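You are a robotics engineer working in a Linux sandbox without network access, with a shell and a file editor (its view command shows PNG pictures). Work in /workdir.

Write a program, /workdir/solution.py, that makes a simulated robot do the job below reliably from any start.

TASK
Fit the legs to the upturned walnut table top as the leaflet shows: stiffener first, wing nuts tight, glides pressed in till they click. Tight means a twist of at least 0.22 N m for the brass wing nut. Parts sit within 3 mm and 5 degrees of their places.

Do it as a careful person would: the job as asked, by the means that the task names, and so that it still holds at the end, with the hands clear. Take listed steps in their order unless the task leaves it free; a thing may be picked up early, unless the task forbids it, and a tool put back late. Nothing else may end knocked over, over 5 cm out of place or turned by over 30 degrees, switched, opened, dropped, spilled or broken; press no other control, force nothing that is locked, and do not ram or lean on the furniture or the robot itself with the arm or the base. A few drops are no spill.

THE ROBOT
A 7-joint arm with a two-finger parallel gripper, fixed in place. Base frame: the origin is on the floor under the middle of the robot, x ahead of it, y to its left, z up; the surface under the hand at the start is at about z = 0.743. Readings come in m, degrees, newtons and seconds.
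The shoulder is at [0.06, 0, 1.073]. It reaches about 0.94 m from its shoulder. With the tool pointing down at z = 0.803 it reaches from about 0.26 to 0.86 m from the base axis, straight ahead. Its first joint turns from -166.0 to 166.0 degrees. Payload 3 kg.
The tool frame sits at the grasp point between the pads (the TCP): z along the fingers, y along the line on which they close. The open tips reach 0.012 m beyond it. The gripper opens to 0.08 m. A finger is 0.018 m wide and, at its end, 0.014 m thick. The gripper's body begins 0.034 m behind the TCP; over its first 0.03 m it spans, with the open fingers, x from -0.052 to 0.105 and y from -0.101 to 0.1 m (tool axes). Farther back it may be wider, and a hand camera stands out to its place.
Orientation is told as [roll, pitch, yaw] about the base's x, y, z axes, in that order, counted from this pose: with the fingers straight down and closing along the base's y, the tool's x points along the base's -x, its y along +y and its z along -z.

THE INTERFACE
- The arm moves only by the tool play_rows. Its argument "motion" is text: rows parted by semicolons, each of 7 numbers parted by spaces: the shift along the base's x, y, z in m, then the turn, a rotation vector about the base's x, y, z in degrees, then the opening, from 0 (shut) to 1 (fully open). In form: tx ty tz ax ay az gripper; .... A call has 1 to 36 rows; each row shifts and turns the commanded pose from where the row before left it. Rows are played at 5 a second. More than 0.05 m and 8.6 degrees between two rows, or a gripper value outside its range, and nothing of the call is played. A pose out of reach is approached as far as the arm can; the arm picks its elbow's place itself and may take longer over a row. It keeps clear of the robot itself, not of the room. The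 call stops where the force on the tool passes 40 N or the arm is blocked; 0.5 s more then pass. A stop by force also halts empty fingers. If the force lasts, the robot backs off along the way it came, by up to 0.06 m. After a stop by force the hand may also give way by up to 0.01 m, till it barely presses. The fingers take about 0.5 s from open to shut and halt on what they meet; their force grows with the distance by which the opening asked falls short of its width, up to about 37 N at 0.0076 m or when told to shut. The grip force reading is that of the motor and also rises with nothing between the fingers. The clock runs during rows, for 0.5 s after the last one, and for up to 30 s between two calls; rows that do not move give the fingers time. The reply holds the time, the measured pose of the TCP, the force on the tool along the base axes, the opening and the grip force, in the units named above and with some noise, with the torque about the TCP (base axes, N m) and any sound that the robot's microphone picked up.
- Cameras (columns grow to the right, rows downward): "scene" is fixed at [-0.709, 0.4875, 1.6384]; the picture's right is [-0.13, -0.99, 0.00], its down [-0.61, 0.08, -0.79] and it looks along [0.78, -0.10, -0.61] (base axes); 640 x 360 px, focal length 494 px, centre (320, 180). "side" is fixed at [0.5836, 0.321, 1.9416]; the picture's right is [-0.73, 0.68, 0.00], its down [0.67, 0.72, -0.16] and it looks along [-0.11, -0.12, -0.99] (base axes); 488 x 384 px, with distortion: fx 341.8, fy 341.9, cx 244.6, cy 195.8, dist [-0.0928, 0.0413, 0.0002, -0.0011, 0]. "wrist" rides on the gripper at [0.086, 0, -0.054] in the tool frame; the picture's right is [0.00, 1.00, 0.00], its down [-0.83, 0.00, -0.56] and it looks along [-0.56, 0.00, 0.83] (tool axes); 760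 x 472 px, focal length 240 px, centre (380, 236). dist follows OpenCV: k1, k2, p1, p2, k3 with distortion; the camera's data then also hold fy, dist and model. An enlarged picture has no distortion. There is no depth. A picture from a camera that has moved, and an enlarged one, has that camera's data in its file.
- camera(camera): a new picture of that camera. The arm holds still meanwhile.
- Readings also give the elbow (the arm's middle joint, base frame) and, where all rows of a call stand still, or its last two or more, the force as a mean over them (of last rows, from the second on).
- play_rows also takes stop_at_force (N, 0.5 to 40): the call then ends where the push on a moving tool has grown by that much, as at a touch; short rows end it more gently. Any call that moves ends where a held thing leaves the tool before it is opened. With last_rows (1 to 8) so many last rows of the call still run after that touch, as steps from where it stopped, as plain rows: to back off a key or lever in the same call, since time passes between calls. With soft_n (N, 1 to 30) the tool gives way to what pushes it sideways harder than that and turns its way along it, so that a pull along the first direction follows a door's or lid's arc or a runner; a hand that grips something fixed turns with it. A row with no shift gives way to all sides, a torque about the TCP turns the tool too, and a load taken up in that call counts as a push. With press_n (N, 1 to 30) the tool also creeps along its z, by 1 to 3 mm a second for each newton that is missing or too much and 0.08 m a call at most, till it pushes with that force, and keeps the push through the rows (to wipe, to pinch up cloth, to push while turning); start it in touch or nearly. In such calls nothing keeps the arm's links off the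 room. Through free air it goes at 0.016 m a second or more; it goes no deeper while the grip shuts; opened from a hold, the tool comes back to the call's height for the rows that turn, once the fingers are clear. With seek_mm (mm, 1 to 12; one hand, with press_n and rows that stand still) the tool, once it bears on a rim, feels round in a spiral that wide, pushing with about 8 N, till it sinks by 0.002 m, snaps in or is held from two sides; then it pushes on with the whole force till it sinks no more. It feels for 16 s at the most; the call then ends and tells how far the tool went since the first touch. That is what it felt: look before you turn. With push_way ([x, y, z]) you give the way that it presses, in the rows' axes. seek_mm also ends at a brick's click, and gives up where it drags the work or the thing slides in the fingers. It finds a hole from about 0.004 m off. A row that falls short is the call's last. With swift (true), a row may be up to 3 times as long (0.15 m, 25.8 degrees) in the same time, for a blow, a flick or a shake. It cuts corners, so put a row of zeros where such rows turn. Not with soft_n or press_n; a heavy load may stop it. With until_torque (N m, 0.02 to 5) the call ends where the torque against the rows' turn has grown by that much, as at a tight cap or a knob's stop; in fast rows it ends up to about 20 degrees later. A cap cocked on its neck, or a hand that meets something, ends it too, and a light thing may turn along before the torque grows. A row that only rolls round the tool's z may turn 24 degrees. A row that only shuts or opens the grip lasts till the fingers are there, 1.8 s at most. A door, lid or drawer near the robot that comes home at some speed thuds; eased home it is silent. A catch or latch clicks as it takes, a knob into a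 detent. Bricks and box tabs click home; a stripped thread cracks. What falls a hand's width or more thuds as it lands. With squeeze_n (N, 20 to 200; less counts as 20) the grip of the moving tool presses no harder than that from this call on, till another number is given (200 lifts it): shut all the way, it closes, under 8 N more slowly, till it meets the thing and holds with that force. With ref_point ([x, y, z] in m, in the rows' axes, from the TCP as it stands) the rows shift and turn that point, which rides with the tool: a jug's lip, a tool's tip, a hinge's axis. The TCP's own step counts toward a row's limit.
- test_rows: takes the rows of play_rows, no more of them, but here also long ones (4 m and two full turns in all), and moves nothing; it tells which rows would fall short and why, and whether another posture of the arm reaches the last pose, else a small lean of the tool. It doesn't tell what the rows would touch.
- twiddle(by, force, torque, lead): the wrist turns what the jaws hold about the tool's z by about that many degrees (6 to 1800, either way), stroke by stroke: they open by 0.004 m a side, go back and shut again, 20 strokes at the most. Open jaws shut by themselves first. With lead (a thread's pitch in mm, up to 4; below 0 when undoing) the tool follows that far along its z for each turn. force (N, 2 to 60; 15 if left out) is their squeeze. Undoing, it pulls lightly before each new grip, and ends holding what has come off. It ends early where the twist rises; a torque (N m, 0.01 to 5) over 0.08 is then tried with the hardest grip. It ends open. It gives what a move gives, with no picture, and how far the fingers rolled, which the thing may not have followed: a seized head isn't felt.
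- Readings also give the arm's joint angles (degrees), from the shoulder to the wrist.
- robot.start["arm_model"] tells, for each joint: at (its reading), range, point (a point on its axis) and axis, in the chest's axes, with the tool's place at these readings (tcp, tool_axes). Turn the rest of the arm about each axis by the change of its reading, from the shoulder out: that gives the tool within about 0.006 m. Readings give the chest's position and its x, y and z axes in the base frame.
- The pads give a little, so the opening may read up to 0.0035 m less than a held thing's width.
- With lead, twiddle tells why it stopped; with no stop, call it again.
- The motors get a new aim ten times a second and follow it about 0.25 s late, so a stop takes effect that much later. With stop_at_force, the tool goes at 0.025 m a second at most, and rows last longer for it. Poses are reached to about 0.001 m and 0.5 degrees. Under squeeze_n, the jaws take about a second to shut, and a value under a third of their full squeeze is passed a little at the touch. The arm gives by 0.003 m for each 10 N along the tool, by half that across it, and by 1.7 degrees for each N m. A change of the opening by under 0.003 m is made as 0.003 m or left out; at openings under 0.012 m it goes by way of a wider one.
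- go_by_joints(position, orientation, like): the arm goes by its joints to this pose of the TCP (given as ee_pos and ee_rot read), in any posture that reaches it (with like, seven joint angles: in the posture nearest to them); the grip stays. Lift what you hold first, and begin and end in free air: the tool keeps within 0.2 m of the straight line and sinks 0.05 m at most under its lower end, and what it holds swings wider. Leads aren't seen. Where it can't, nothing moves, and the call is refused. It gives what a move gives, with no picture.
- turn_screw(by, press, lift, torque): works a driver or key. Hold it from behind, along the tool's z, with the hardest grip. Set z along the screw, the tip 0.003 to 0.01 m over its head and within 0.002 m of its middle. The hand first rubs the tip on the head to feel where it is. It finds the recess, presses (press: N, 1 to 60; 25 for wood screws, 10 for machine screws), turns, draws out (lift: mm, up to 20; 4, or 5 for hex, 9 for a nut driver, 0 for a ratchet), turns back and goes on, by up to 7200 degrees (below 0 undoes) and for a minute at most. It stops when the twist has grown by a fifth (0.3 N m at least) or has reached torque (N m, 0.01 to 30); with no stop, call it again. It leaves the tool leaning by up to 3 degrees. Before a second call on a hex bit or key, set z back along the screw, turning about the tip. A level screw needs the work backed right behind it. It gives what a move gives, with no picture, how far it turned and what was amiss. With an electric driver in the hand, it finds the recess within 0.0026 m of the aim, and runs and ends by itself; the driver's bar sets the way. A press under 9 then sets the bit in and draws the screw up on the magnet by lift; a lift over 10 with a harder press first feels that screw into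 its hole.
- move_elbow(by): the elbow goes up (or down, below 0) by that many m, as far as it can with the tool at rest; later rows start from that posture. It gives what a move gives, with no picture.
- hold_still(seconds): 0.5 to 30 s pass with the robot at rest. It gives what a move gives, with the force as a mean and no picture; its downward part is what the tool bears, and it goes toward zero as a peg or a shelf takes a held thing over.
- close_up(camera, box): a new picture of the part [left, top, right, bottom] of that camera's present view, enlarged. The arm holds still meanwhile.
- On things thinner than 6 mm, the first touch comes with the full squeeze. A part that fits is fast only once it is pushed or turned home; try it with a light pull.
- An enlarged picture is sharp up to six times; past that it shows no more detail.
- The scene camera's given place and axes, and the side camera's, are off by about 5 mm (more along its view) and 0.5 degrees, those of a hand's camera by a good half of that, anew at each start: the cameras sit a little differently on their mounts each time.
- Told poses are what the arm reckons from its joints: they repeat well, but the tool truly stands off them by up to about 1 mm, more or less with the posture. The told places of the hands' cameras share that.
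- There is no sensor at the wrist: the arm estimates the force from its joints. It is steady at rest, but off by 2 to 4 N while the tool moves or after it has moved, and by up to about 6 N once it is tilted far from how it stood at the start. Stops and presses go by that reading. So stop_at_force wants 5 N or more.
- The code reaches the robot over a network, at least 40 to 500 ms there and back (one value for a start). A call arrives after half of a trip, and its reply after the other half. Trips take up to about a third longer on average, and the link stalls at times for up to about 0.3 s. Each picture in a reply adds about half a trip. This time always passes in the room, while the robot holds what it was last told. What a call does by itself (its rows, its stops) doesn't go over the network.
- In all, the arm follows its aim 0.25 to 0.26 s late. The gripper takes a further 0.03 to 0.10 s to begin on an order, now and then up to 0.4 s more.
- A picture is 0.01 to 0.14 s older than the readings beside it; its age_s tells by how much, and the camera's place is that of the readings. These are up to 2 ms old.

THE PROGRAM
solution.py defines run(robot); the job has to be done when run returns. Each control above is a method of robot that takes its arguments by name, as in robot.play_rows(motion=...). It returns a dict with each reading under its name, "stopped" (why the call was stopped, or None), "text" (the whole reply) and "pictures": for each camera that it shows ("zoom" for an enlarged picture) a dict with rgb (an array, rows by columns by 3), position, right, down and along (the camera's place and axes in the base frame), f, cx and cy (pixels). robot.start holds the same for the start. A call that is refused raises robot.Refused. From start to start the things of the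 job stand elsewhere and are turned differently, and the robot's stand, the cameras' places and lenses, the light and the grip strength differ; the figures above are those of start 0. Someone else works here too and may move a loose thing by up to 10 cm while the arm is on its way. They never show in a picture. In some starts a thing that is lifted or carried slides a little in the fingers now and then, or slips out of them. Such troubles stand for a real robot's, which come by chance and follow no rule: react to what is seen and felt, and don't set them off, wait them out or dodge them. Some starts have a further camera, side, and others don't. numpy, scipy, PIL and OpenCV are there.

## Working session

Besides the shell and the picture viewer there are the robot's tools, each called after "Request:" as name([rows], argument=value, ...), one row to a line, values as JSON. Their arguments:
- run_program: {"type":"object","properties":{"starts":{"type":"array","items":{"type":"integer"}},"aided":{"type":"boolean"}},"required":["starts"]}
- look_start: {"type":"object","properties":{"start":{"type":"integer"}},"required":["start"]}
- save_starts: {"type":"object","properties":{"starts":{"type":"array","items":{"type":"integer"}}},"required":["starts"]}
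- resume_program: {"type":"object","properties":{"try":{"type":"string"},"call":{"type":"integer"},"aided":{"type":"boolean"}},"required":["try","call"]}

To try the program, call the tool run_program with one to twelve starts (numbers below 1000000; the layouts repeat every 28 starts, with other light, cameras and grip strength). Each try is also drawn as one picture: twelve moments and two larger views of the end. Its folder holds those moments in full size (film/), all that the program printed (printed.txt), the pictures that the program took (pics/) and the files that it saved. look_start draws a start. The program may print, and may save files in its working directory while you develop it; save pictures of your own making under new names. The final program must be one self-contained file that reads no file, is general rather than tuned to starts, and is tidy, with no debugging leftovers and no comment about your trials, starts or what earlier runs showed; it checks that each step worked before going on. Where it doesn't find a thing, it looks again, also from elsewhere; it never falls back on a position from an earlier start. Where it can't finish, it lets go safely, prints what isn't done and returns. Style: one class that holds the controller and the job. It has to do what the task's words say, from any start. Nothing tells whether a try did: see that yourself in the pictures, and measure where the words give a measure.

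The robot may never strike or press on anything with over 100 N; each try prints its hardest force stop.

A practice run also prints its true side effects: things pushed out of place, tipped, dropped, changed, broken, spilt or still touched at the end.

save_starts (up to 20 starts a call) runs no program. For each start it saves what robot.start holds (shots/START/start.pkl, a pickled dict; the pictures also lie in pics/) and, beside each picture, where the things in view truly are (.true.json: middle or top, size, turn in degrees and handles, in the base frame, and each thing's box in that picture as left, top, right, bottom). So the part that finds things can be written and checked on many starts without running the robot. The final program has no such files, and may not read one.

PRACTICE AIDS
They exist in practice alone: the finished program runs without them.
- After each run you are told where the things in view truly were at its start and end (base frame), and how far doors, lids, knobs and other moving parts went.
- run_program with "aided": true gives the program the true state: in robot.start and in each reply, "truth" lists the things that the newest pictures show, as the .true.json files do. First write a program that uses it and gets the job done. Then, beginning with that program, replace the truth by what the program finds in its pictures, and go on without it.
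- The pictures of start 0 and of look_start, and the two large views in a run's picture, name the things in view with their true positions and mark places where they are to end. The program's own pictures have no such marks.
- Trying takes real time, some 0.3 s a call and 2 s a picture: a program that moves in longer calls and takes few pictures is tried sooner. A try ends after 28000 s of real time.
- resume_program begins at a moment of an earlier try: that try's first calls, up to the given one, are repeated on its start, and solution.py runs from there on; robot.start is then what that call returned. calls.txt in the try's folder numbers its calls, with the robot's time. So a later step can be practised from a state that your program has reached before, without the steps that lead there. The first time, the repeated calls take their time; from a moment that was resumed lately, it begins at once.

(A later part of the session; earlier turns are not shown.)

Request:
run_program(starts=[106,107,108,109,110,111,112,113,114,115,116,117])

```text
start 106: the program ran to its end; ended at 1463 s after 752 calls; force stops 0; side effects: none; picture: runs/067_start106/film.png
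truly, at the start (base frame, m): steel stiffener middle [0.537, -0.284, 0.747], turned -11.0 degrees; steel leg frame middle [0.481, 0.349, 0.8], turned -86.0 degrees; steel leg frame middle [0.496, -0.191, 0.8], turned -92.0 degrees; wide washer middle [0.421, 0.457, 0.767], turned -92.0 degrees; wide washer middle [0.481, 0.455, 0.767], turned -92.0 degrees; wide washer middle [0.541, 0.453, 0.767], turned -92.0 degrees; wide washer middle [0.601, 0.451, 0.767], turned -92.0 degrees; brass wing nut middle [0.334, -0.37, 0.75], turned 42.0 degrees; white glide middle [0.337, 0.468, 0.75], turned 54.0 degrees; brass wing nut middle [0.504, -0.365, 0.75], turned 29.0 degrees; white glide middle [0.388, 0.555, 0.75], turned 95.0 degrees; brass wing nut middle [0.417, -0.381, 0.75], turned 42.0 degrees; white glide middle [0.691, 0.221, 0.75], turned 163.0 degrees; brass wing nut middle [0.326, -0.282, 0.75], turned -164.0 degrees; white glide middle [0.684, 0.412, 0.75], turned 113.0 degrees; walnut table top middle [0.5, 0.08, 0.766], turned -90.0 degrees
truly, at the end (base frame, m): steel stiffener middle [0.499, 0.079, 0.764], turned 90.0 degrees; steel leg frame middle [0.5, 0.224, 0.831], turned -90.0 degrees; steel leg frame middle [0.498, -0.066, 0.831], turned -90.0 degrees; wide washer middle [0.458, -0.066, 0.776], turned 147.0 degrees; wide washer middle [0.46, 0.224, 0.776], turned -62.0 degrees; wide washer middle [0.54, 0.224, 0.776], turned 43.0 degrees; wide washer middle [0.539, -0.066, 0.776], turned -47.0 degrees; brass wing nut middle [0.539, -0.066, 0.787], turned -81.0 degrees; white glide middle [0.374, 0.224, 0.892], turned 69.0 degrees; brass wing nut middle [0.54, 0.224, 0.787], turned -12.0 degrees; white glide middle [0.372, -0.066, 0.892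], turned -25.0 degrees; brass wing nut middle [0.459, -0.066, 0.787], turned 5.0 degrees; white glide middle [0.626, 0.224, 0.892], turned -108.0 degrees; brass wing nut middle [0.46, 0.224, 0.787], turned -173.0 degrees; white glide middle [0.624, -0.065, 0.892], turned 83.0 degrees; walnut table top middle [0.499, 0.079, 0.766], turned -90.0 degrees
Setback: the fingers haven't got hold of the part
Setback: the frame is sliding out of the fingers
The legs are fitted.

start 107: the program ran to its end; ended at 1307 s after 603 calls; force stops 0; side effects: none; picture: runs/067_start107/film.png
truly, at the start (base frame, m): steel stiffener middle [0.606, 0.104, 0.747], turned 46.0 degrees; steel leg frame middle [0.298, 0.653, 0.8], turned -38.0 degrees; steel leg frame middle [0.521, 0.119, 0.8], turned -49.0 degrees; wide washer middle [0.055, 0.525, 0.767], turned -45.0 degrees; wide washer middle [0.098, 0.567, 0.767], turned -45.0 degrees; wide washer middle [0.14, 0.609, 0.767], turned -45.0 degrees; wide washer middle [0.183, 0.652, 0.767], turned -45.0 degrees; brass wing nut middle [0.678, 0.113, 0.75], turned 92.0 degrees; white glide middle [0.01, 0.676, 0.75], turned -140.0 degrees; brass wing nut middle [0.736, 0.287, 0.75], turned -27.0 degrees; white glide middle [0.037, 0.451, 0.75], turned -114.0 degrees; brass wing nut middle [0.557, -0.013, 0.75], turned -12.0 degrees; white glide middle [0.2, 0.78, 0.75], turned -37.0 degrees; brass wing nut middle [0.692, -0.041, 0.75], turned 117.0 degrees; white glide middle [-0.039, 0.621, 0.75], turned -150.0 degrees; walnut table top middle [0.368, 0.339, 0.766], turned -45.0 degrees
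truly, at the end (base frame, m): steel stiffener middle [0.368, 0.339, 0.764], turned 135.0 degrees; steel leg frame middle [0.266, 0.443, 0.831], turned -45.0 degrees; steel leg frame middle [0.47, 0.236, 0.831], turned -45.0 degrees; wide washer middle [0.442, 0.208, 0.776], turned 0.0 degrees; wide washer middle [0.237, 0.413, 0.776], turned -15.0 degrees; wide washer middle [0.294, 0.47, 0.776], turned -165.0 degrees; wide washer middle [0.498, 0.264, 0.776], turned -15.0 degrees; brass wing nut middle [0.294, 0.47, 0.787], turned 36.0 degrees; white glide middle [0.559, 0.325, 0.892], turned -170.0 degrees; brass wing nut middle [0.237, 0.414, 0.787], turned -33.0 degrees; white glide middle [0.177, 0.354, 0.892], turned -114.0 degrees; brass wing nut middle [0.442, 0.208, 0.787], turned 52.0 degrees; white glide middle [0.355, 0.532, 0.892], turned 23.0 degrees; brass wing nut middle [0.499, 0.265, 0.787], turned -11.0 degrees; white glide middle [0.381, 0.146, 0.892], turned 151.0 degrees; walnut table top middle [0.368, 0.339, 0.766], turned -45.0 degrees
The legs are fitted.

start 108: the program ran to its end; ended at 1244 s after 639 calls; force stops 1, the hardest at 40 N; side effects: none; picture: runs/067_start108/film.png
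truly, at the start (base frame, m): steel stiffener middle [0.572, -0.006, 0.747], turned 140.0 degrees; steel leg frame middle [0.205, 0.564, 0.8], turned -50.0 degrees; steel leg frame middle [0.753, 0.265, 0.8], turned -38.0 degrees; wide washer middle [0.091, 0.56, 0.767], turned -45.0 degrees; wide washer middle [0.133, 0.602, 0.767], turned -45.0 degrees; wide washer middle [0.175, 0.645, 0.767], turned -45.0 degrees; wide washer middle [0.218, 0.687, 0.767], turned -45.0 degrees; brass wing nut middle [0.63, 0.141, 0.75], turned -46.0 degrees; white glide middle [-0.015, 0.635, 0.75], turned -124.0 degrees; brass wing nut middle [0.82, 0.121, 0.75], turned -12.0 degrees; white glide middle [0.272, 0.748, 0.75], turned 179.0 degrees; brass wing nut middle [0.719, 0.063, 0.75], turned 119.0 degrees; white glide middle [0.318, 0.703, 0.75], turned 148.0 degrees; brass wing nut middle [0.664, 0.033, 0.75], turned 60.0 degrees; white glide middle [0.051, 0.71, 0.75], turned -134.0 degrees; walnut table top middle [0.403, 0.375, 0.766], turned -45.0 degrees
truly, at the end (base frame, m): steel stiffener middle [0.404, 0.374, 0.764], turned -45.0 degrees; steel leg frame middle [0.3, 0.476, 0.831], turned -45.0 degrees; steel leg frame middle [0.507, 0.272, 0.831], turned -46.0 degrees; wide washer middle [0.477, 0.243, 0.776], turned -15.0 degrees; wide washer middle [0.272, 0.448, 0.776], turned -15.0 degrees; wide washer middle [0.33, 0.505, 0.776], turned 75.0 degrees; wide washer middle [0.534, 0.3, 0.776], turned 15.0 degrees; brass wing nut middle [0.272, 0.449, 0.787], turned -127.0 degrees; white glide middle [0.211, 0.387, 0.892], turned -124.0 degrees; brass wing nut middle [0.534, 0.3, 0.787], turned 55.0 degrees; white glide middle [0.596, 0.36, 0.892],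 turned 118.0 degrees; brass wing nut middle [0.477, 0.243, 0.787], turned 45.0 degrees; white glide middle [0.389, 0.565, 0.892], turned 88.0 degrees; brass wing nut middle [0.329, 0.505, 0.787], turned 144.0 degrees; white glide middle [0.417, 0.184, 0.892], turned -164.0 degrees; walnut table top middle [0.403, 0.374, 0.766], turned -45.0 degrees
The legs are fitted.

start 109: the program ran to its end; ended at 1178 s after 611 calls; force stops 0; side effects: none; picture: runs/067_start109/film.png
truly, at the start (base frame, m): steel stiffener middle [0.62, 0.106, 0.747], turned 46.0 degrees; steel leg frame middle [0.203, 0.535, 0.8], turned -47.0 degrees; steel leg frame middle [0.515, 0.102, 0.8], turned -45.0 degrees; wide washer middle [0.111, 0.549, 0.767], turned -44.0 degrees; wide washer middle [0.152, 0.592, 0.767], turned -44.0 degrees; wide washer middle [0.194, 0.636, 0.767], turned -44.0 degrees; wide washer middle [0.236, 0.679, 0.767], turned -44.0 degrees; brass wing nut middle [0.724, 0.096, 0.75], turned -38.0 degrees; white glide middle [0.112, 0.351, 0.75], turned -52.0 degrees; brass wing nut middle [0.8, 0.187, 0.75], turned -44.0 degrees; white glide middle [-0.042, 0.683, 0.75], turned -21.0 degrees; brass wing nut middle [0.571, -0.037, 0.75], turned 22.0 degrees; white glide middle [0.322, 0.668, 0.75], turned 179.0 degrees; brass wing nut middle [0.642, 0.004, 0.75], turned 73.0 degrees; white glide middle [-0.018, 0.506, 0.75], turned -134.0 degrees; walnut table top middle [0.368, 0.339, 0.766], turned -45.0 degrees
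truly, at the end (base frame, m): steel stiffener middle [0.368, 0.339, 0.764], turned 135.0 degrees; steel leg frame middle [0.264, 0.441, 0.831], turned -45.0 degrees; steel leg frame middle [0.469, 0.235, 0.831], turned -45.0 degrees; wide washer middle [0.236, 0.414, 0.776], turned -15.0 degrees; wide washer middle [0.294, 0.47, 0.776], turned 75.0 degrees; wide washer middle [0.442, 0.208, 0.776], turned -15.0 degrees; wide washer middle [0.498, 0.265, 0.776], turned -15.0 degrees; brass wing nut middle [0.293, 0.47, 0.787], turned 47.0 degrees; white glide middle [0.175, 0.352, 0.892], turned -172.0 degrees; brass wing nut middle [0.498, 0.265, 0.787], turned -36.0 degrees; white glide middle [0.38, 0.146, 0.892], turned -81.0 degrees; brass wing nut middle [0.237, 0.414, 0.787], turned 37.0 degrees; white glide middle [0.354, 0.53, 0.892], turned -151.0 degrees; brass wing nut middle [0.441, 0.208, 0.787], turned 58.0 degrees; white glide middle [0.559, 0.324, 0.892], turned -164.0 degrees; walnut table top middle [0.367, 0.339, 0.766], turned -45.0 degrees
The legs are fitted.

start 110: the program ran to its end; ended at 1229 s after 648 calls; force stops 0; side effects: none; picture: runs/067_start110/film.png
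truly, at the start (base frame, m): steel stiffener middle [0.616, -0.25, 0.747], turned -3.0 degrees; steel leg frame middle [0.588, 0.342, 0.8], turned -90.0 degrees; steel leg frame middle [0.595, -0.187, 0.8], turned -92.0 degrees; wide washer middle [0.55, 0.437, 0.767], turned -91.0 degrees; wide washer middle [0.61, 0.436, 0.767], turned -91.0 degrees; wide washer middle [0.67, 0.434, 0.767], turned -91.0 degrees; wide washer middle [0.73, 0.433, 0.767], turned -91.0 degrees; brass wing nut middle [0.673, -0.3, 0.75], turned 128.0 degrees; white glide middle [0.726, 0.565, 0.75], turned 80.0 degrees; brass wing nut middle [0.803, -0.174, 0.75], turned 99.0 degrees; white glide middle [0.478, 0.419, 0.75], turned -32.0 degrees; brass wing nut middle [0.589, -0.386, 0.75], turned -143.0 degrees; white glide middle [0.503, 0.619, 0.75], turned 27.0 degrees; brass wing nut middle [0.729, -0.383, 0.75], turned 133.0 degrees; white glide middle [0.769, 0.319, 0.75], turned 173.0 degrees; walnut table top middle [0.6, 0.08, 0.766], turned -90.0 degrees
truly, at the end (base frame, m): steel stiffener middle [0.6, 0.079, 0.764], turned 90.0 degrees; steel leg frame middle [0.599, 0.225, 0.831], turned -90.0 degrees; steel leg frame middle [0.599, -0.065, 0.831], turned -90.0 degrees; wide washer middle [0.56, 0.224, 0.776], turned 149.0 degrees; wide washer middle [0.56, -0.065, 0.776], turned -46.0 degrees; wide washer middle [0.64, 0.225, 0.776], turned -46.0 degrees; wide washer middle [0.64, -0.065, 0.776], turned -46.0 degrees; brass wing nut middle [0.64, 0.225, 0.787], turned 160.0 degrees; white glide middle [0.725, -0.065, 0.892], turned -40.0 degrees; brass wing nut middle [0.56, 0.225, 0.787], turned 23.0 degrees; white glide middle [0.473, 0.225, 0.892], turned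 -32.0 degrees; brass wing nut middle [0.56, -0.065, 0.787], turned -160.0 degrees; white glide middle [0.473, -0.064, 0.892], turned 12.0 degrees; brass wing nut middle [0.64, -0.065, 0.787], turned 115.0 degrees; white glide middle [0.725, 0.225, 0.892], turned -128.0 degrees; walnut table top middle [0.6, 0.08, 0.766], turned -90.0 degrees
The legs are fitted.

start 111: the program ran to its end; ended at 1283 s after 647 calls; force stops 0; side effects: none; picture: runs/067_start111/film.png
truly, at the start (base frame, m): steel stiffener middle [0.669, 0.054, 0.747], turned 49.0 degrees; steel leg frame middle [0.267, 0.537, 0.8], turned -49.0 degrees; steel leg frame middle [0.613, 0.125, 0.8], turned -47.0 degrees; wide washer middle [0.13, 0.511, 0.767], turned -41.0 degrees; wide washer middle [0.17, 0.556, 0.767], turned -41.0 degrees; wide washer middle [0.21, 0.601, 0.767], turned -41.0 degrees; wide washer middle [0.25, 0.646, 0.767], turned -41.0 degrees; brass wing nut middle [0.695, -0.011, 0.75], turned 28.0 degrees; white glide middle [0.311, 0.807, 0.75], turned 151.0 degrees; brass wing nut middle [0.72, 0.315, 0.75], turned 122.0 degrees; white glide middle [0.356, 0.704, 0.75], turned 167.0 degrees; brass wing nut middle [0.802, 0.115, 0.75], turned 48.0 degrees; white glide middle [0.138, 0.411, 0.75], turned 8.0 degrees; brass wing nut middle [0.779, 0.35, 0.75], turned 18.0 degrees; white glide middle [0.065, 0.687, 0.75], turned -105.0 degrees; fittings holder middle [0.169, 0.597, 0.753], turned -41.0 degrees
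truly, at the end (base frame, m): steel stiffener middle [0.438, 0.34, 0.764], turned 135.0 degrees; steel leg frame middle [0.335, 0.441, 0.831], turned -45.0 degrees; steel leg frame middle [0.54, 0.235, 0.831], turned -45.0 degrees; wide washer middle [0.513, 0.208, 0.776], turned -12.0 degrees; wide washer middle [0.308, 0.414, 0.776], turned -11.0 degrees; wide washer middle [0.365, 0.471, 0.776], turned 79.0 degrees; wide washer middle [0.569, 0.264, 0.776], turned -12.0 degrees; brass wing nut middle [0.512, 0.208, 0.787], turned 19.0 degrees; white glide middle [0.629, 0.325, 0.892], turned 152.0 degrees; brass wing nut middle [0.308, 0.414, 0.787], turned 17.0 degrees; white glide middle [0.424, 0.531, 0.892], turned 123.0 degrees; brass wing nut middle [0.364, 0.47, 0.787], turned 36.0 degrees; white glide middle [0.247, 0.351, 0.892], turned 23.0 degrees; brass wing nut middle [0.569, 0.265, 0.787], turned -7.0 degrees; white glide middle [0.452, 0.146, 0.892], turned -120.0 degrees; walnut table top middle [0.438, 0.339, 0.766], turned -45.0 degrees
Setback: the part is no longer where it was
Setback: a nut had to be pushed
The legs are fitted.

start 112: the program ran to its end; ended at 1539 s after 765 calls; force stops 0; side effects: none; picture: runs/067_start112/film.png
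truly, at the start (base frame, m): steel stiffener middle [0.922, 0.018, 0.747], turned -153.0 degrees; steel leg frame middle [0.222, 0.44, 0.8], turned -45.0 degrees; steel leg frame middle [0.651, 0.084, 0.8], turned -48.0 degrees; wide washer middle [0.1, 0.477, 0.767], turned -46.0 degrees; wide washer middle [0.143, 0.519, 0.767], turned -46.0 degrees; wide washer middle [0.186, 0.561, 0.767], turned -46.0 degrees; wide washer middle [0.228, 0.603, 0.767], turned -46.0 degrees; brass wing nut middle [0.688, 0.02, 0.75], turned 21.0 degrees; white glide middle [0.339, 0.652, 0.75], turned -149.0 degrees; brass wing nut middle [0.799, 0.119, 0.75], turned -50.0 degrees; white glide middle [0.056, 0.399, 0.75], turned 61.0 degrees; brass wing nut middle [0.661, -0.154, 0.75], turned 149.0 degrees; white glide middle [-0.012, 0.537, 0.75], turned 122.0 degrees; brass wing nut middle [0.75, 0.04, 0.75], turned -175.0 degrees; white glide middle [0.194, 0.702, 0.753], turned -1.0 degrees; walnut table top middle [0.438, 0.269, 0.766], turned -45.0 degrees
truly, at the end (base frame, m): steel stiffener middle [0.438, 0.268, 0.764], turned -45.0 degrees; steel leg frame middle [0.335, 0.369, 0.831], turned -45.0 degrees; steel leg frame middle [0.542, 0.166, 0.831], turned -45.0 degrees; wide washer middle [0.513, 0.137, 0.776], turned 0.0 degrees; wide washer middle [0.307, 0.341, 0.776], turned -15.0 degrees; wide washer middle [0.364, 0.399, 0.776], turned -31.0 degrees; wide washer middle [0.569, 0.194, 0.776], turned 0.0 degrees; brass wing nut middle [0.307, 0.342, 0.787], turned 80.0 degrees; white glide middle [0.63, 0.255, 0.892], turned 30.0 degrees; brass wing nut middle [0.364, 0.398, 0.787], turned -27.0 degrees; white glide middle [0.424, 0.458, 0.892],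 turned 91.0 degrees; brass wing nut middle [0.569, 0.194, 0.787], turned -153.0 degrees; white glide middle [0.245, 0.28, 0.892], turned 76.0 degrees; brass wing nut middle [0.513, 0.137, 0.787], turned -152.0 degrees; white glide middle [0.453, 0.077, 0.892], turned 112.0 degrees; walnut table top middle [0.438, 0.268, 0.766], turned -45.0 degrees
Setback: the part is no longer where it was
The legs are fitted.

start 113: the program ran to its end; ended at 1275 s after 661 calls; force stops 0; side effects: none; picture: runs/067_start113/film.png
truly, at the start (base frame, m): steel stiffener middle [0.639, 0.21, 0.747], turned 46.0 degrees; steel leg frame middle [0.216, 0.633, 0.8], turned -46.0 degrees; steel leg frame middle [0.576, 0.236, 0.8], turned -39.0 degrees; wide washer middle [0.09, 0.61, 0.767], turned -44.0 degrees; wide washer middle [0.132, 0.653, 0.767], turned -44.0 degrees; wide washer middle [0.174, 0.696, 0.767], turned -44.0 degrees; wide washer middle [0.215, 0.739, 0.767], turned -44.0 degrees; brass wing nut middle [0.596, 0.059, 0.75], turned 3.0 degrees; white glide middle [0.113, 0.836, 0.75], turned -25.0 degrees; brass wing nut middle [0.724, 0.393, 0.75], turned 150.0 degrees; white glide middle [0.037, 0.777, 0.75], turned 68.0 degrees; brass wing nut middle [0.777, 0.178, 0.75], turned -55.0 degrees; white glide middle [0.09, 0.503, 0.75], turned 101.0 degrees; brass wing nut middle [0.66, 0.122, 0.75], turned -144.0 degrees; white glide middle [0.403, 0.726, 0.75], turned 93.0 degrees; walnut table top middle [0.403, 0.445, 0.766], turned -45.0 degrees
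truly, at the end (base frame, m): steel stiffener middle [0.402, 0.445, 0.764], turned 135.0 degrees; steel leg frame middle [0.301, 0.549, 0.831], turned -45.0 degrees; steel leg frame middle [0.504, 0.341, 0.831], turned -45.0 degrees; wide washer middle [0.477, 0.314, 0.776], turned -15.0 degrees; wide washer middle [0.273, 0.52, 0.776], turned 76.0 degrees; wide washer middle [0.329, 0.576, 0.776], turned -30.0 degrees; wide washer middle [0.534, 0.37, 0.776], turned -30.0 degrees; brass wing nut middle [0.477, 0.314, 0.787], turned 26.0 degrees; white glide middle [0.415, 0.252, 0.892], turned -66.0 degrees; brass wing nut middle [0.272, 0.52, 0.787], turned 59.0 degrees; white glide middle [0.594, 0.43, 0.892], turned 24.0 degrees; brass wing nut middle [0.533, 0.37, 0.787], turned -33.0 degrees; white glide middle [0.212, 0.46, 0.892], turned 101.0 degrees; brass wing nut middle [0.329, 0.576, 0.787], turned -150.0 degrees; white glide middle [0.39, 0.638, 0.892], turned -57.0 degrees; walnut table top middle [0.403, 0.445, 0.766], turned -45.0 degrees
Setback: the part hasn't stayed where it was set down
The legs are fitted.

start 114: the program ran to its end; ended at 1244 s after 638 calls; force stops 0; side effects: none; picture: runs/067_start114/film.png
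truly, at the start (base frame, m): steel stiffener middle [0.576, -0.378, 0.747], turned 8.0 degrees; steel leg frame middle [0.491, 0.252, 0.8], turned -96.0 degrees; steel leg frame middle [0.452, -0.293, 0.8], turned -89.0 degrees; wide washer middle [0.41, 0.332, 0.767], turned -90.0 degrees; wide washer middle [0.47, 0.332, 0.767], turned -90.0 degrees; wide washer middle [0.53, 0.332, 0.767], turned -90.0 degrees; wide washer middle [0.59, 0.332, 0.767], turned -90.0 degrees; brass wing nut middle [0.466, -0.502, 0.75], turned -39.0 degrees; white glide middle [0.71, 0.395, 0.75], turned 121.0 degrees; brass wing nut middle [0.589, -0.48, 0.75], turned -17.0 degrees; white glide middle [0.321, 0.309, 0.75], turned 0.0 degrees; brass wing nut middle [0.615, -0.302, 0.75], turned 90.0 degrees; white glide middle [0.346, 0.368, 0.75], turned -92.0 degrees; brass wing nut middle [0.691, -0.27, 0.75], turned 123.0 degrees; white glide middle [0.59, 0.471, 0.75], turned 146.0 degrees; walnut table top middle [0.5, -0.02, 0.766], turned -90.0 degrees
truly, at the end (base frame, m): steel stiffener middle [0.5, -0.02, 0.764], turned 90.0 degrees; steel leg frame middle [0.499, 0.125, 0.831], turned -90.0 degrees; steel leg frame middle [0.499, -0.165, 0.831], turned -90.0 degrees; wide washer middle [0.459, -0.165, 0.776], turned -45.0 degrees; wide washer middle [0.46, 0.125, 0.776], turned -45.0 degrees; wide washer middle [0.54, 0.124, 0.776], turned -60.0 degrees; wide washer middle [0.54, -0.165, 0.776], turned -60.0 degrees; brass wing nut middle [0.46, -0.165, 0.787], turned -2.0 degrees; white glide middle [0.625, 0.124, 0.892], turned 61.0 degrees; brass wing nut middle [0.54, -0.165, 0.787], turned -9.0 degrees; white glide middle [0.373, 0.125, 0.892], turned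 -1.0 degrees; brass wing nut middle [0.46, 0.125, 0.787], turned 14.0 degrees; white glide middle [0.625, -0.165, 0.892], turned -92.0 degrees; brass wing nut middle [0.54, 0.125, 0.787], turned -64.0 degrees; white glide middle [0.373, -0.165, 0.892], turned 160.0 degrees; walnut table top middle [0.5, -0.02, 0.766], turned -90.0 degrees
Setback: the part has slipped out of the fingers
The legs are fitted.

start 115: the program ran to its end; ended at 1413 s after 648 calls; force stops 1, the hardest at 40 N; side effects: none; picture: runs/067_start115/film.png
truly, at the start (base frame, m): steel stiffener middle [0.636, 0.063, 0.747], turned 47.0 degrees; steel leg frame middle [0.204, 0.487, 0.8], turned -46.0 degrees; steel leg frame middle [0.592, 0.126, 0.8], turned -43.0 degrees; wide washer middle [0.088, 0.477, 0.767], turned -45.0 degrees; wide washer middle [0.131, 0.52, 0.767], turned -45.0 degrees; wide washer middle [0.174, 0.562, 0.767], turned -45.0 degrees; wide washer middle [0.216, 0.604, 0.767], turned -45.0 degrees; brass wing nut middle [0.733, 0.081, 0.75], turned -71.0 degrees; white glide middle [0.386, 0.643, 0.75], turned -109.0 degrees; brass wing nut middle [0.579, -0.072, 0.75], turned 100.0 degrees; white glide middle [0.179, 0.262, 0.75], turned -158.0 degrees; brass wing nut middle [0.779, 0.022, 0.75], turned 157.0 degrees; white glide middle [0.101, 0.695, 0.75], turned 118.0 degrees; brass wing nut middle [0.806, 0.273, 0.75], turned -134.0 degrees; white glide middle [0.359, 0.728, 0.75], turned 171.0 degrees; walnut table top middle [0.403, 0.304, 0.766], turned -45.0 degrees
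truly, at the end (base frame, m): steel stiffener middle [0.403, 0.302, 0.764], turned 135.0 degrees; steel leg frame middle [0.301, 0.404, 0.831], turned -45.0 degrees; steel leg frame middle [0.504, 0.2, 0.831], turned -45.0 degrees; wide washer middle [0.477, 0.171, 0.776], turned -16.0 degrees; wide washer middle [0.272, 0.377, 0.776], turned -16.0 degrees; wide washer middle [0.329, 0.434, 0.776], turned 75.0 degrees; wide washer middle [0.534, 0.228, 0.776], turned -1.0 degrees; brass wing nut middle [0.477, 0.172, 0.787], turned -140.0 degrees; white glide middle [0.39, 0.493, 0.892], turned -4.0 degrees; brass wing nut middle [0.272, 0.377, 0.787], turned 48.0 degrees; white glide middle [0.211, 0.315, 0.892], turned 157.0 degrees; brass wing nut middle [0.534, 0.228, 0.787], turned 51.0 degrees; white glide middle [0.415, 0.111, 0.892], turned 103.0 degrees; brass wing nut middle [0.329, 0.433, 0.787], turned 115.0 degrees; white glide middle [0.594, 0.288, 0.892], turned 141.0 degrees; walnut table top middle [0.403, 0.303, 0.766], turned -45.0 degrees
Setback: stopped in row 22: the force on the tool passed its limit at 40 N (the readings are from after the stop); the commanded pose is now the measured one
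Setback: the arm doesn't reach there
The legs are fitted.

start 116: the program ran to its end; ended at 1245 s after 634 calls; force stops 0; side effects: none; picture: runs/067_start116/film.png
truly, at the start (base frame, m): steel stiffener middle [0.814, 0.203, 0.747], turned 51.0 degrees; steel leg frame middle [0.337, 0.638, 0.8], turned -43.0 degrees; steel leg frame middle [0.674, 0.217, 0.8], turned -44.0 degrees; wide washer middle [0.197, 0.595, 0.767], turned -45.0 degrees; wide washer middle [0.239, 0.638, 0.767], turned -45.0 degrees; wide washer middle [0.281, 0.68, 0.767], turned -45.0 degrees; wide washer middle [0.324, 0.723, 0.767], turned -45.0 degrees; brass wing nut middle [0.768, 0.011, 0.75], turned -131.0 degrees; white glide middle [0.315, 0.358, 0.75], turned -57.0 degrees; brass wing nut middle [0.848, 0.147, 0.75], turned -105.0 degrees; white glide middle [0.122, 0.569, 0.75], turned -58.0 degrees; brass wing nut middle [0.9, 0.107, 0.75], turned -87.0 degrees; white glide middle [0.456, 0.79, 0.75], turned -152.0 degrees; brass wing nut middle [0.664, 0.025, 0.75], turned -61.0 degrees; white glide middle [0.143, 0.754, 0.75], turned -28.0 degrees
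truly, at the end (base frame, m): steel stiffener middle [0.509, 0.41, 0.764], turned 135.0 degrees; steel leg frame middle [0.408, 0.513, 0.831], turned -45.0 degrees; steel leg frame middle [0.612, 0.308, 0.831], turned -45.0 degrees; wide washer middle [0.583, 0.279, 0.776], turned -15.0 degrees; wide washer middle [0.379, 0.484, 0.776], turned -15.0 degrees; wide washer middle [0.435, 0.541, 0.776], turned -15.0 degrees; wide washer middle [0.64, 0.335, 0.776], turned -15.0 degrees; brass wing nut middle [0.583, 0.279, 0.787], turned -143.0 degrees; white glide middle [0.318, 0.424, 0.892], turned 168.0 degrees; brass wing nut middle [0.435, 0.541, 0.787], turned -103.0 degrees; white glide middle [0.701, 0.397, 0.892], turned -88.0 degrees; brass wing nut middle [0.64, 0.336, 0.787], turned -49.0 degrees; white glide middle [0.497, 0.602, 0.892], turned 118.0 degrees; brass wing nut middle [0.378, 0.485, 0.787], turned -131.0 degrees; white glide middle [0.523, 0.219, 0.892], turned -28.0 degrees; walnut table top middle [0.509, 0.41, 0.766], turned -45.0 degrees
The legs are fitted.

start 117: the program ran to its end; ended at 1679 s after 784 calls; force stops 0; side effects: none; picture: runs/067_start117/film.png
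truly, at the start (base frame, m): steel stiffener middle [0.585, -0.062, 0.747], turned -48.0 degrees; steel leg frame middle [0.332, 0.562, 0.8], turned -48.0 degrees; steel leg frame middle [0.684, 0.103, 0.8], turned -44.0 degrees; wide washer middle [0.16, 0.511, 0.767], turned -44.0 degrees; wide washer middle [0.201, 0.555, 0.767], turned -44.0 degrees; wide washer middle [0.243, 0.598, 0.767], turned -44.0 degrees; wide washer middle [0.284, 0.642, 0.767], turned -44.0 degrees; brass wing nut middle [0.725, 0.036, 0.75], turned -129.0 degrees; white glide middle [0.184, 0.414, 0.75], turned 150.0 degrees; brass wing nut middle [0.885, 0.105, 0.75], turned 118.0 degrees; white glide middle [0.111, 0.658, 0.75], turned 148.0 degrees; brass wing nut middle [0.749, -0.121, 0.75], turned 72.0 degrees; white glide middle [0.065, 0.495, 0.75], turned -138.0 degrees; brass wing nut middle [0.814, 0.064, 0.75], turned -176.0 degrees; white glide middle [0.283, 0.753, 0.75], turned 38.0 degrees; walnut table top middle [0.474, 0.304, 0.766], turned -45.0 degrees
truly, at the end (base frame, m): steel stiffener middle [0.475, 0.296, 0.764], turned 135.0 degrees; steel leg frame middle [0.371, 0.396, 0.831], turned -45.0 degrees; steel leg frame middle [0.578, 0.193, 0.831], turned -44.0 degrees; wide washer middle [0.55, 0.165, 0.776], turned -13.0 degrees; wide washer middle [0.344, 0.367, 0.776], turned -164.0 degrees; wide washer middle [0.4, 0.425, 0.776], turned 75.0 degrees; wide washer middle [0.607, 0.222, 0.776], turned -13.0 degrees; brass wing nut middle [0.344, 0.368, 0.787], turned -43.0 degrees; white glide middle [0.459, 0.486, 0.892], turned -149.0 degrees; brass wing nut middle [0.55, 0.164, 0.787], turned -153.0 degrees; white glide middle [0.666, 0.283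, 0.892], turned 134.0 degrees; brass wing nut middle [0.606, 0.221, 0.787], turned 24.0 degrees; white glide middle [0.282, 0.306, 0.892], turned -123.0 degrees; brass wing nut middle [0.4, 0.425, 0.787], turned -53.0 degrees; white glide middle [0.49, 0.103, 0.892], turned -172.0 degrees; walnut table top middle [0.475, 0.295, 0.766], turned -45.0 degrees
Setback: the part has slipped out of the fingers
Setback: the arm has fallen short
The legs are fitted.
```

```bash
cd /workdir && grep -h VERIFY runs/067_*/log.txt | head -60; ls runs | tail -20
```

```text
VERIFY True turned 8 [ 0.24 -0.23  0.19  0.32  0.49  0.71]
VERIFY True turned 7 [ 0.03 -0.02  0.09  0.47  0.54]
VERIFY True turned 5 [ 0.25 -0.15  0.37  0.57]
VERIFY True turned 8 [-0.01  0.23  0.52  0.53]
VERIFY True turned 20 [1.05]
VERIFY True turned 8 [0.22 0.19 0.38 0.54]
VERIFY True turned 11 [0.18 0.16 0.35 0.35 0.44 0.55]
VERIFY False turned -13 [0.38 0.1  0.23 0.26]
VERIFY True turned 10 [ 0.38 -0.05  0.28  0.47  0.67]
VERIFY True turned 10 [0.23 0.3  0.47 0.7 ]
VERIFY True turned 9 [0.4  0.13 0.44 0.67]
VERIFY True turned 6 [-0.07 -0.04  0.2   0.35  0.42  0.64]
VERIFY True turned 1 [0.49 0.66]
VERIFY True turned 2 [0.53 0.75]
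VERIFY True turned 4 [0.04 0.02 0.18 0.38 0.59]
VERIFY True turned 1 [0.48 0.66]
VERIFY True turned 5 [0.11 0.14 0.27 0.44 0.61]
VERIFY True turned 4 [0.28 0.53 0.73]
VERIFY True turned 1 [0.43 0.56]
VERIFY True turned 5 [0.01 0.28 0.46 0.51]
VERIFY True turned 1 [0.55 0.82]
VERIFY True turned 2 [0.75]
VERIFY True turned 20 [0.3  0.08 0.38 0.63]
VERIFY True turned 3 [0.55 0.89]
VERIFY True turned 6 [0.1  0.12 0.32 0.34 0.45 0.61]
VERIFY True turned 6 [0.08 0.77]
VERIFY True turned 20 [ 0.13 -0.11 -0.03  0.24  0.46  0.52]
VERIFY True turned 13 [0.34 0.29 0.62]
VERIFY True turned 8 [0.1  0.01 0.26 0.29 0.48 0.47]
VERIFY True turned 2 [0.04 0.31 0.48 0.66]
VERIFY True turned 22 [0.4  0.01 0.59]
VERIFY True turned 7 [0.32 0.33 0.48 0.45]
VERIFY True turned 1 [0.5  0.61]
VERIFY False turned 18 [ 0.27  0.   -0.02]
VERIFY failed the arm doesn't reach there
VERIFY True turned 1 [0.49 0.76]
VERIFY True turned 11 [-0.09 -0.1  -0.11  0.26  0.19  0.66]
VERIFY True turned 4 [-0.02  0.04  0.24  0.47  0.79]
VERIFY True turned 15 [ 0.03 -0.2   0.11  0.38  0.16  0.42  0.3   0.49  0.44]
VERIFY True turned 7 [ 0.28 -0.02  0.45  0.37  0.54]
VERIFY True turned 4 [0.29 0.2  0.34 0.54]
VERIFY True turned 4 [0.1  0.09 0.36 0.4  0.48]
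VERIFY True turned 9 [ 0.09 -0.03  0.17  0.27  0.5   0.5 ]
VERIFY True turned 6 [0.24 0.67]
VERIFY True turned 5 [ 0.07 -0.13  0.16  0.36  0.56]
VERIFY True turned 3 [0.01 0.15 0.32 0.45 0.57]
VERIFY True turned 6 [-0.13 -0.08  0.02  0.5   0.44]
VERIFY True turned 15 [0.24 0.44 0.57]
065_start22
065_start23
065_start24
065_start25
066_start22
066_start70
066_start71
066_start72
067_start106
067_start107
067_start108
067_start109
067_start110
067_start111
067_start112
067_start113
067_start114
067_start115
067_start116
067_start117
```

```bash
cd /workdir && cat sb.sh; cat final.sh; ./sb.sh 067_start115 8 4 | cut -c1-260 | head -80
```

```text
#!/bin/bash
# sb.sh run [before] [after] : setbacks with context
grep -v "^$\|test every" /workdir/runs/$1/log.txt | grep -v "injected" | sed 's/ | 2nd.*//; s/shown/sh/; s/  */ /g; s/stopped in row \([0-9]*\): the \([a-z]*\).*asked.*/row \1 \2/; s/check_cargo/cc/; s/refind/rf/' | grep -B${2:-2} -A${3:-0} "SETBACK\|INJECT\|PUSH\|STAGE\|fallen\|Error" | cut -c1-${W:-135}
#!/bin/bash
# final, self-contained build
cd /workdir
{ cat src/head.py src/geo.py src/parts.py src/vis.py src/find.py src/plan.py src/job.py; printf '\n\ndef run(robot):\n    TableFitter(robot).work()\n'; } > solution.py
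522 misfit 0.5 up 1.5
522 >> press glide t=1210
526 STOP pos [390.4 493.4 914.5] F [-0.9 -2.8 4.8] Tz -0.15 w 0.0 row 17 force
529 rf glide OK [-142.9 123.9 111.1] yaw 150 tilt 0.5 sup 0.87 sh 0.29 ovl 0.94
529 misfit 0.8 up 1.0
529 MOVE glide [-129. -188.3 -31. ] yaw 45 tilt 0.2 seat lean 34 cost 7.4 w 0.026 [0. 0. 0.02]
529 >> take glide glide t=1222
531 STOP pos [175.2 262.7 899.9] F [-3.2 -2.3 2.2] Tz 0.29 w 0.08 stopped in row 22: the force on the tool passed its limit at 40 N (th
531 SETBACK in take stopped in row 22: the force on the tool passed its limit at 40 N (the readings are from after the stop); the comma
531 >> recover t=1225
537 check_top leaflet OK [ 54.7 239.7 -30.8] yaw 9 tilt 0.0 sup 1.04 sh 0.38 ovl 0.77
537 check_top top OK [ 0.7 -1.2 0. ] yaw 0 tilt 0.0 sup 0.96 sh 0.95 ovl 0.71
537 >> survey t=1233
537 MOVE glide [-129. -188.3 -31. ] yaw 45 tilt 0.2 seat lean 34 cost 8.3 w 0.026 [0. 0. 0.02]
537 >> take glide glide t=1233
538 test would fall short: row 6, 7 (row 6: the arm would meet the robot's body; short by 0.014 m and 0.0 degrees; another posture of t
538 SETBACK in take the arm doesn't reach there
538 >> recover t=1234
544 check_top leaflet OK [ 54.6 239.5 -30.8] yaw 9 tilt 0.0 sup 1.05 sh 0.43 ovl 0.77
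544 check_top top OK [ 0.7 -1.5 0. ] yaw -0 tilt 0.0 sup 1.00 sh 0.95 ovl 0.71
544 >> survey t=1242
```

```bash
cd /workdir && grep -n "" runs/067_start115/log.txt | sed -n '/^[0-9]*:529/,$p' | cut -c1-420 | head -60; cat runs/067_start115/printed.txt | tail -20
```

```text
207:529    refind glide OK [-142.9  123.9  111.1] yaw 150 tilt 0.5 sup 0.87 shown 0.29 ovl 0.94
208:529   misfit 0.8 up 1.0
209:529 MOVE glide [-129.  -188.3  -31. ] yaw 45 tilt 0.2 seat lean 34 cost 7.4 w 0.026 [0.   0.   0.02]
210:529 >> take glide glide t=1222
211:531 STOP pos [175.2 262.7 899.9] F [-3.2 -2.3  2.2] Tz 0.29 w 0.08 stopped in row 22: the force on the tool passed its limit at 40 N (the readings are from a 
212:531 SETBACK in take stopped in row 22: the force on the tool passed its limit at 40 N (the readings are from after the stop); the commanded pose is now the measured one
213:531 >> recover t=1225
214:537    check_top leaflet OK [ 54.7 239.7 -30.8] yaw 9 tilt 0.0 sup 1.04 shown 0.38 ovl 0.77
215:537    check_top top OK [ 0.7 -1.2  0. ] yaw 0 tilt 0.0 sup 0.96 shown 0.95 ovl 0.71
216:537 >> survey t=1233
217:537 MOVE glide [-129.  -188.3  -31. ] yaw 45 tilt 0.2 seat lean 34 cost 8.3 w 0.026 [0.   0.   0.02]
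218:537 >> take glide glide t=1233
219:538 test would fall short: row 6, 7 (row 6: the arm would meet the robot's body; short by 0.014 m and 0.0 degrees; another posture of the arm reaches the last pose)
220:538 SETBACK in take the arm doesn't reach there
221:538 >> recover t=1234
222:544    check_top leaflet OK [ 54.6 239.5 -30.8] yaw 9 tilt 0.0 sup 1.05 shown 0.43 ovl 0.77
223:544    check_top top OK [ 0.7 -1.5  0. ] yaw -0 tilt 0.0 sup 1.00 shown 0.95 ovl 0.71
224:544 >> survey t=1242
225:544 MOVE glide [-129.  -188.3  -31. ] yaw 45 tilt 0.2 seat lean 49 cost 9.1 w 0.026 [0.   0.   0.02]
226:544 >> take glide glide t=1243
227:550    refind glide OK [-129.2 -188.   -31. ] yaw 45 tilt 0.5 sup 0.94 shown 1.00 ovl 0.92 | 2nd glide 0.43 0.85 tilt 48
228:557   shut pos [176.1 263.8 763.8] F [-1.36 -0.49  1.1 ] Tz 0.1 w 0.0248  
229:558 >> insert glide t=1264
230:561    check_cargo glide OK slip [ 0.43 -0.25 -0.52  0.35 -0.    0.3 ] sup 0.99 shown 1.00 ovl 0.73
231:561   host frame [ 0.34 -0.2  -0.05 -0.   -0.   -0.02] sup 0.91
232:565    check_cargo glide OK slip [-0.01 -0.11 -0.01  0.17 -0.03  0.22] sup 0.87 shown 0.45 ovl 0.53 | 2nd glide 0.52 0.52 tilt 14
233:565   misfit 0.6 up 1.4
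234:571    refind glide OK [-143.2 -127.5  111.9] yaw 0 tilt 0.5 sup 0.87 shown 0.33 ovl 0.96
235:571   misfit 0.7 up 1.6
236:571 >> press glide t=1285
237:575 STOP pos [211.6 315.1 914.5] F [ 0.3 -0.4  1. ] Tz 0.0 w 0.0 stopped in row 14: the force on the tool changed by as much as was asked; the commanded po snap
238:578    refind glide OK [-143.6 -127.6  110.4] yaw 45 tilt 0.3 sup 0.91 shown 0.32 ovl 0.96
239:578   misfit 0.8 up 0.1
240:578 MOVE glide [-330.3  268.4  -31. ] yaw 45 tilt 0.3 seat lean 10 cost 1.0 w 0.026 [0.   0.   0.02]
241:578 >> take glide glide t=1295
242:584    refind glide OK [-331.6  269.8  -31. ] yaw 45 tilt 0.1 sup 0.88 shown 1.00 ovl 0.86 | 2nd glide 0.40 0.81 tilt 48
243:591   shut pos [359.7 728.1 765.5] F [ 0.42 -1.67  0.65] Tz 0.04 w 0.0248  
244:592 >> insert glide t=1309
245:595    check_cargo glide OK slip [ 0.05 -0.31 -0.63  0.5   0.17 -0.04] sup 0.98 shown 1.00 ovl 0.57
246:595   host frame [ 0.9  -1.3   0.03 -0.   -0.   -0.01] sup 0.68
247:598    check_cargo glide OK slip [ 0.39 -0.04 -0.24  0.09  0.15 -0.01] sup 1.04 shown 0.47 ovl 0.57
248:598   misfit 0.7 up 1.7
249:604    refind glide OK [146.3 123.5 111.9] yaw 15 tilt 0.7 sup 0.81 shown 0.30 ovl 0.97
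250:604   misfit 1.2 up 1.9
251:604 >> press glide t=1326
252:608 STOP pos [594.1 289.1 914.5] F [-1.  -2.2  6.1] Tz 0.12 w 0.0 stopped in row 18: the force on the tool changed by as much as was asked; the commanded po snap
253:611    refind glide OK [146.2 123.8 111.4] yaw 15 tilt 0.7 sup 0.84 shown 0.29 ovl 0.97
254:611   misfit 0.9 up 1.3
255:611 MOVE glide [-490.4   62.7  -31. ] yaw 45 tilt 0.1 seat lean 0 cost 0.1 w 0.026 [0.   0.   0.02]
256:611 >> take glide glide t=1339
257:617    refind glide OK [-491.1   63.2  -30.8] yaw 45 tilt 0.1 sup 0.87 shown 1.00 ovl 0.92 | 2nd glide 0.40 0.89 tilt 48
258:624   shut pos [101.  695.9 765. ] F [-0.19 -0.68  1.57] Tz 0.0 w 0.0245  
259:625 >> insert glide t=1353
260:628    check_cargo glide OK slip [ 0.16 -0.46 -0.48  0.84  0.17  0.01] sup 1.05 shown 1.00 ovl 0.67
261:628   host frame [-0.43 -0.34  0.03 -0.   -0.   -0.12] sup 0.83
262:632 STOP pos [415.1 110.7 915. ] F [0.7 0.1 1.9] Tz 0.09 w 0.0245 stopped in row 6: the force on the tool changed by as much as was asked; the commanded pos 
263:632   lower off [ 0.17 -0.16  7.08  0.34  0.04  0.16] F [0.7 0.1 1.9]
264:633 STOP pos [414.9 111.6 906.8] F [-1.   -0.04  7.34] Tz -0.04 w 0.0245 stopped in row 2: it sank and bears again, or is held from two sides; the commanded pose i 
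265:634    check_cargo glide OK slip [ 0.34  0.01 -0.18 -0.04  0.17  0.  ] sup 1.03 shown 0.41 ovl 0.50
266:634   misfit 0.5 up 1.1
Setback: stopped in row 22: the force on the tool passed its limit at 40 N (the readings are from after the stop); the commanded pose is now the measured one
Setback: the arm doesn't reach there
The legs are fitted.
```

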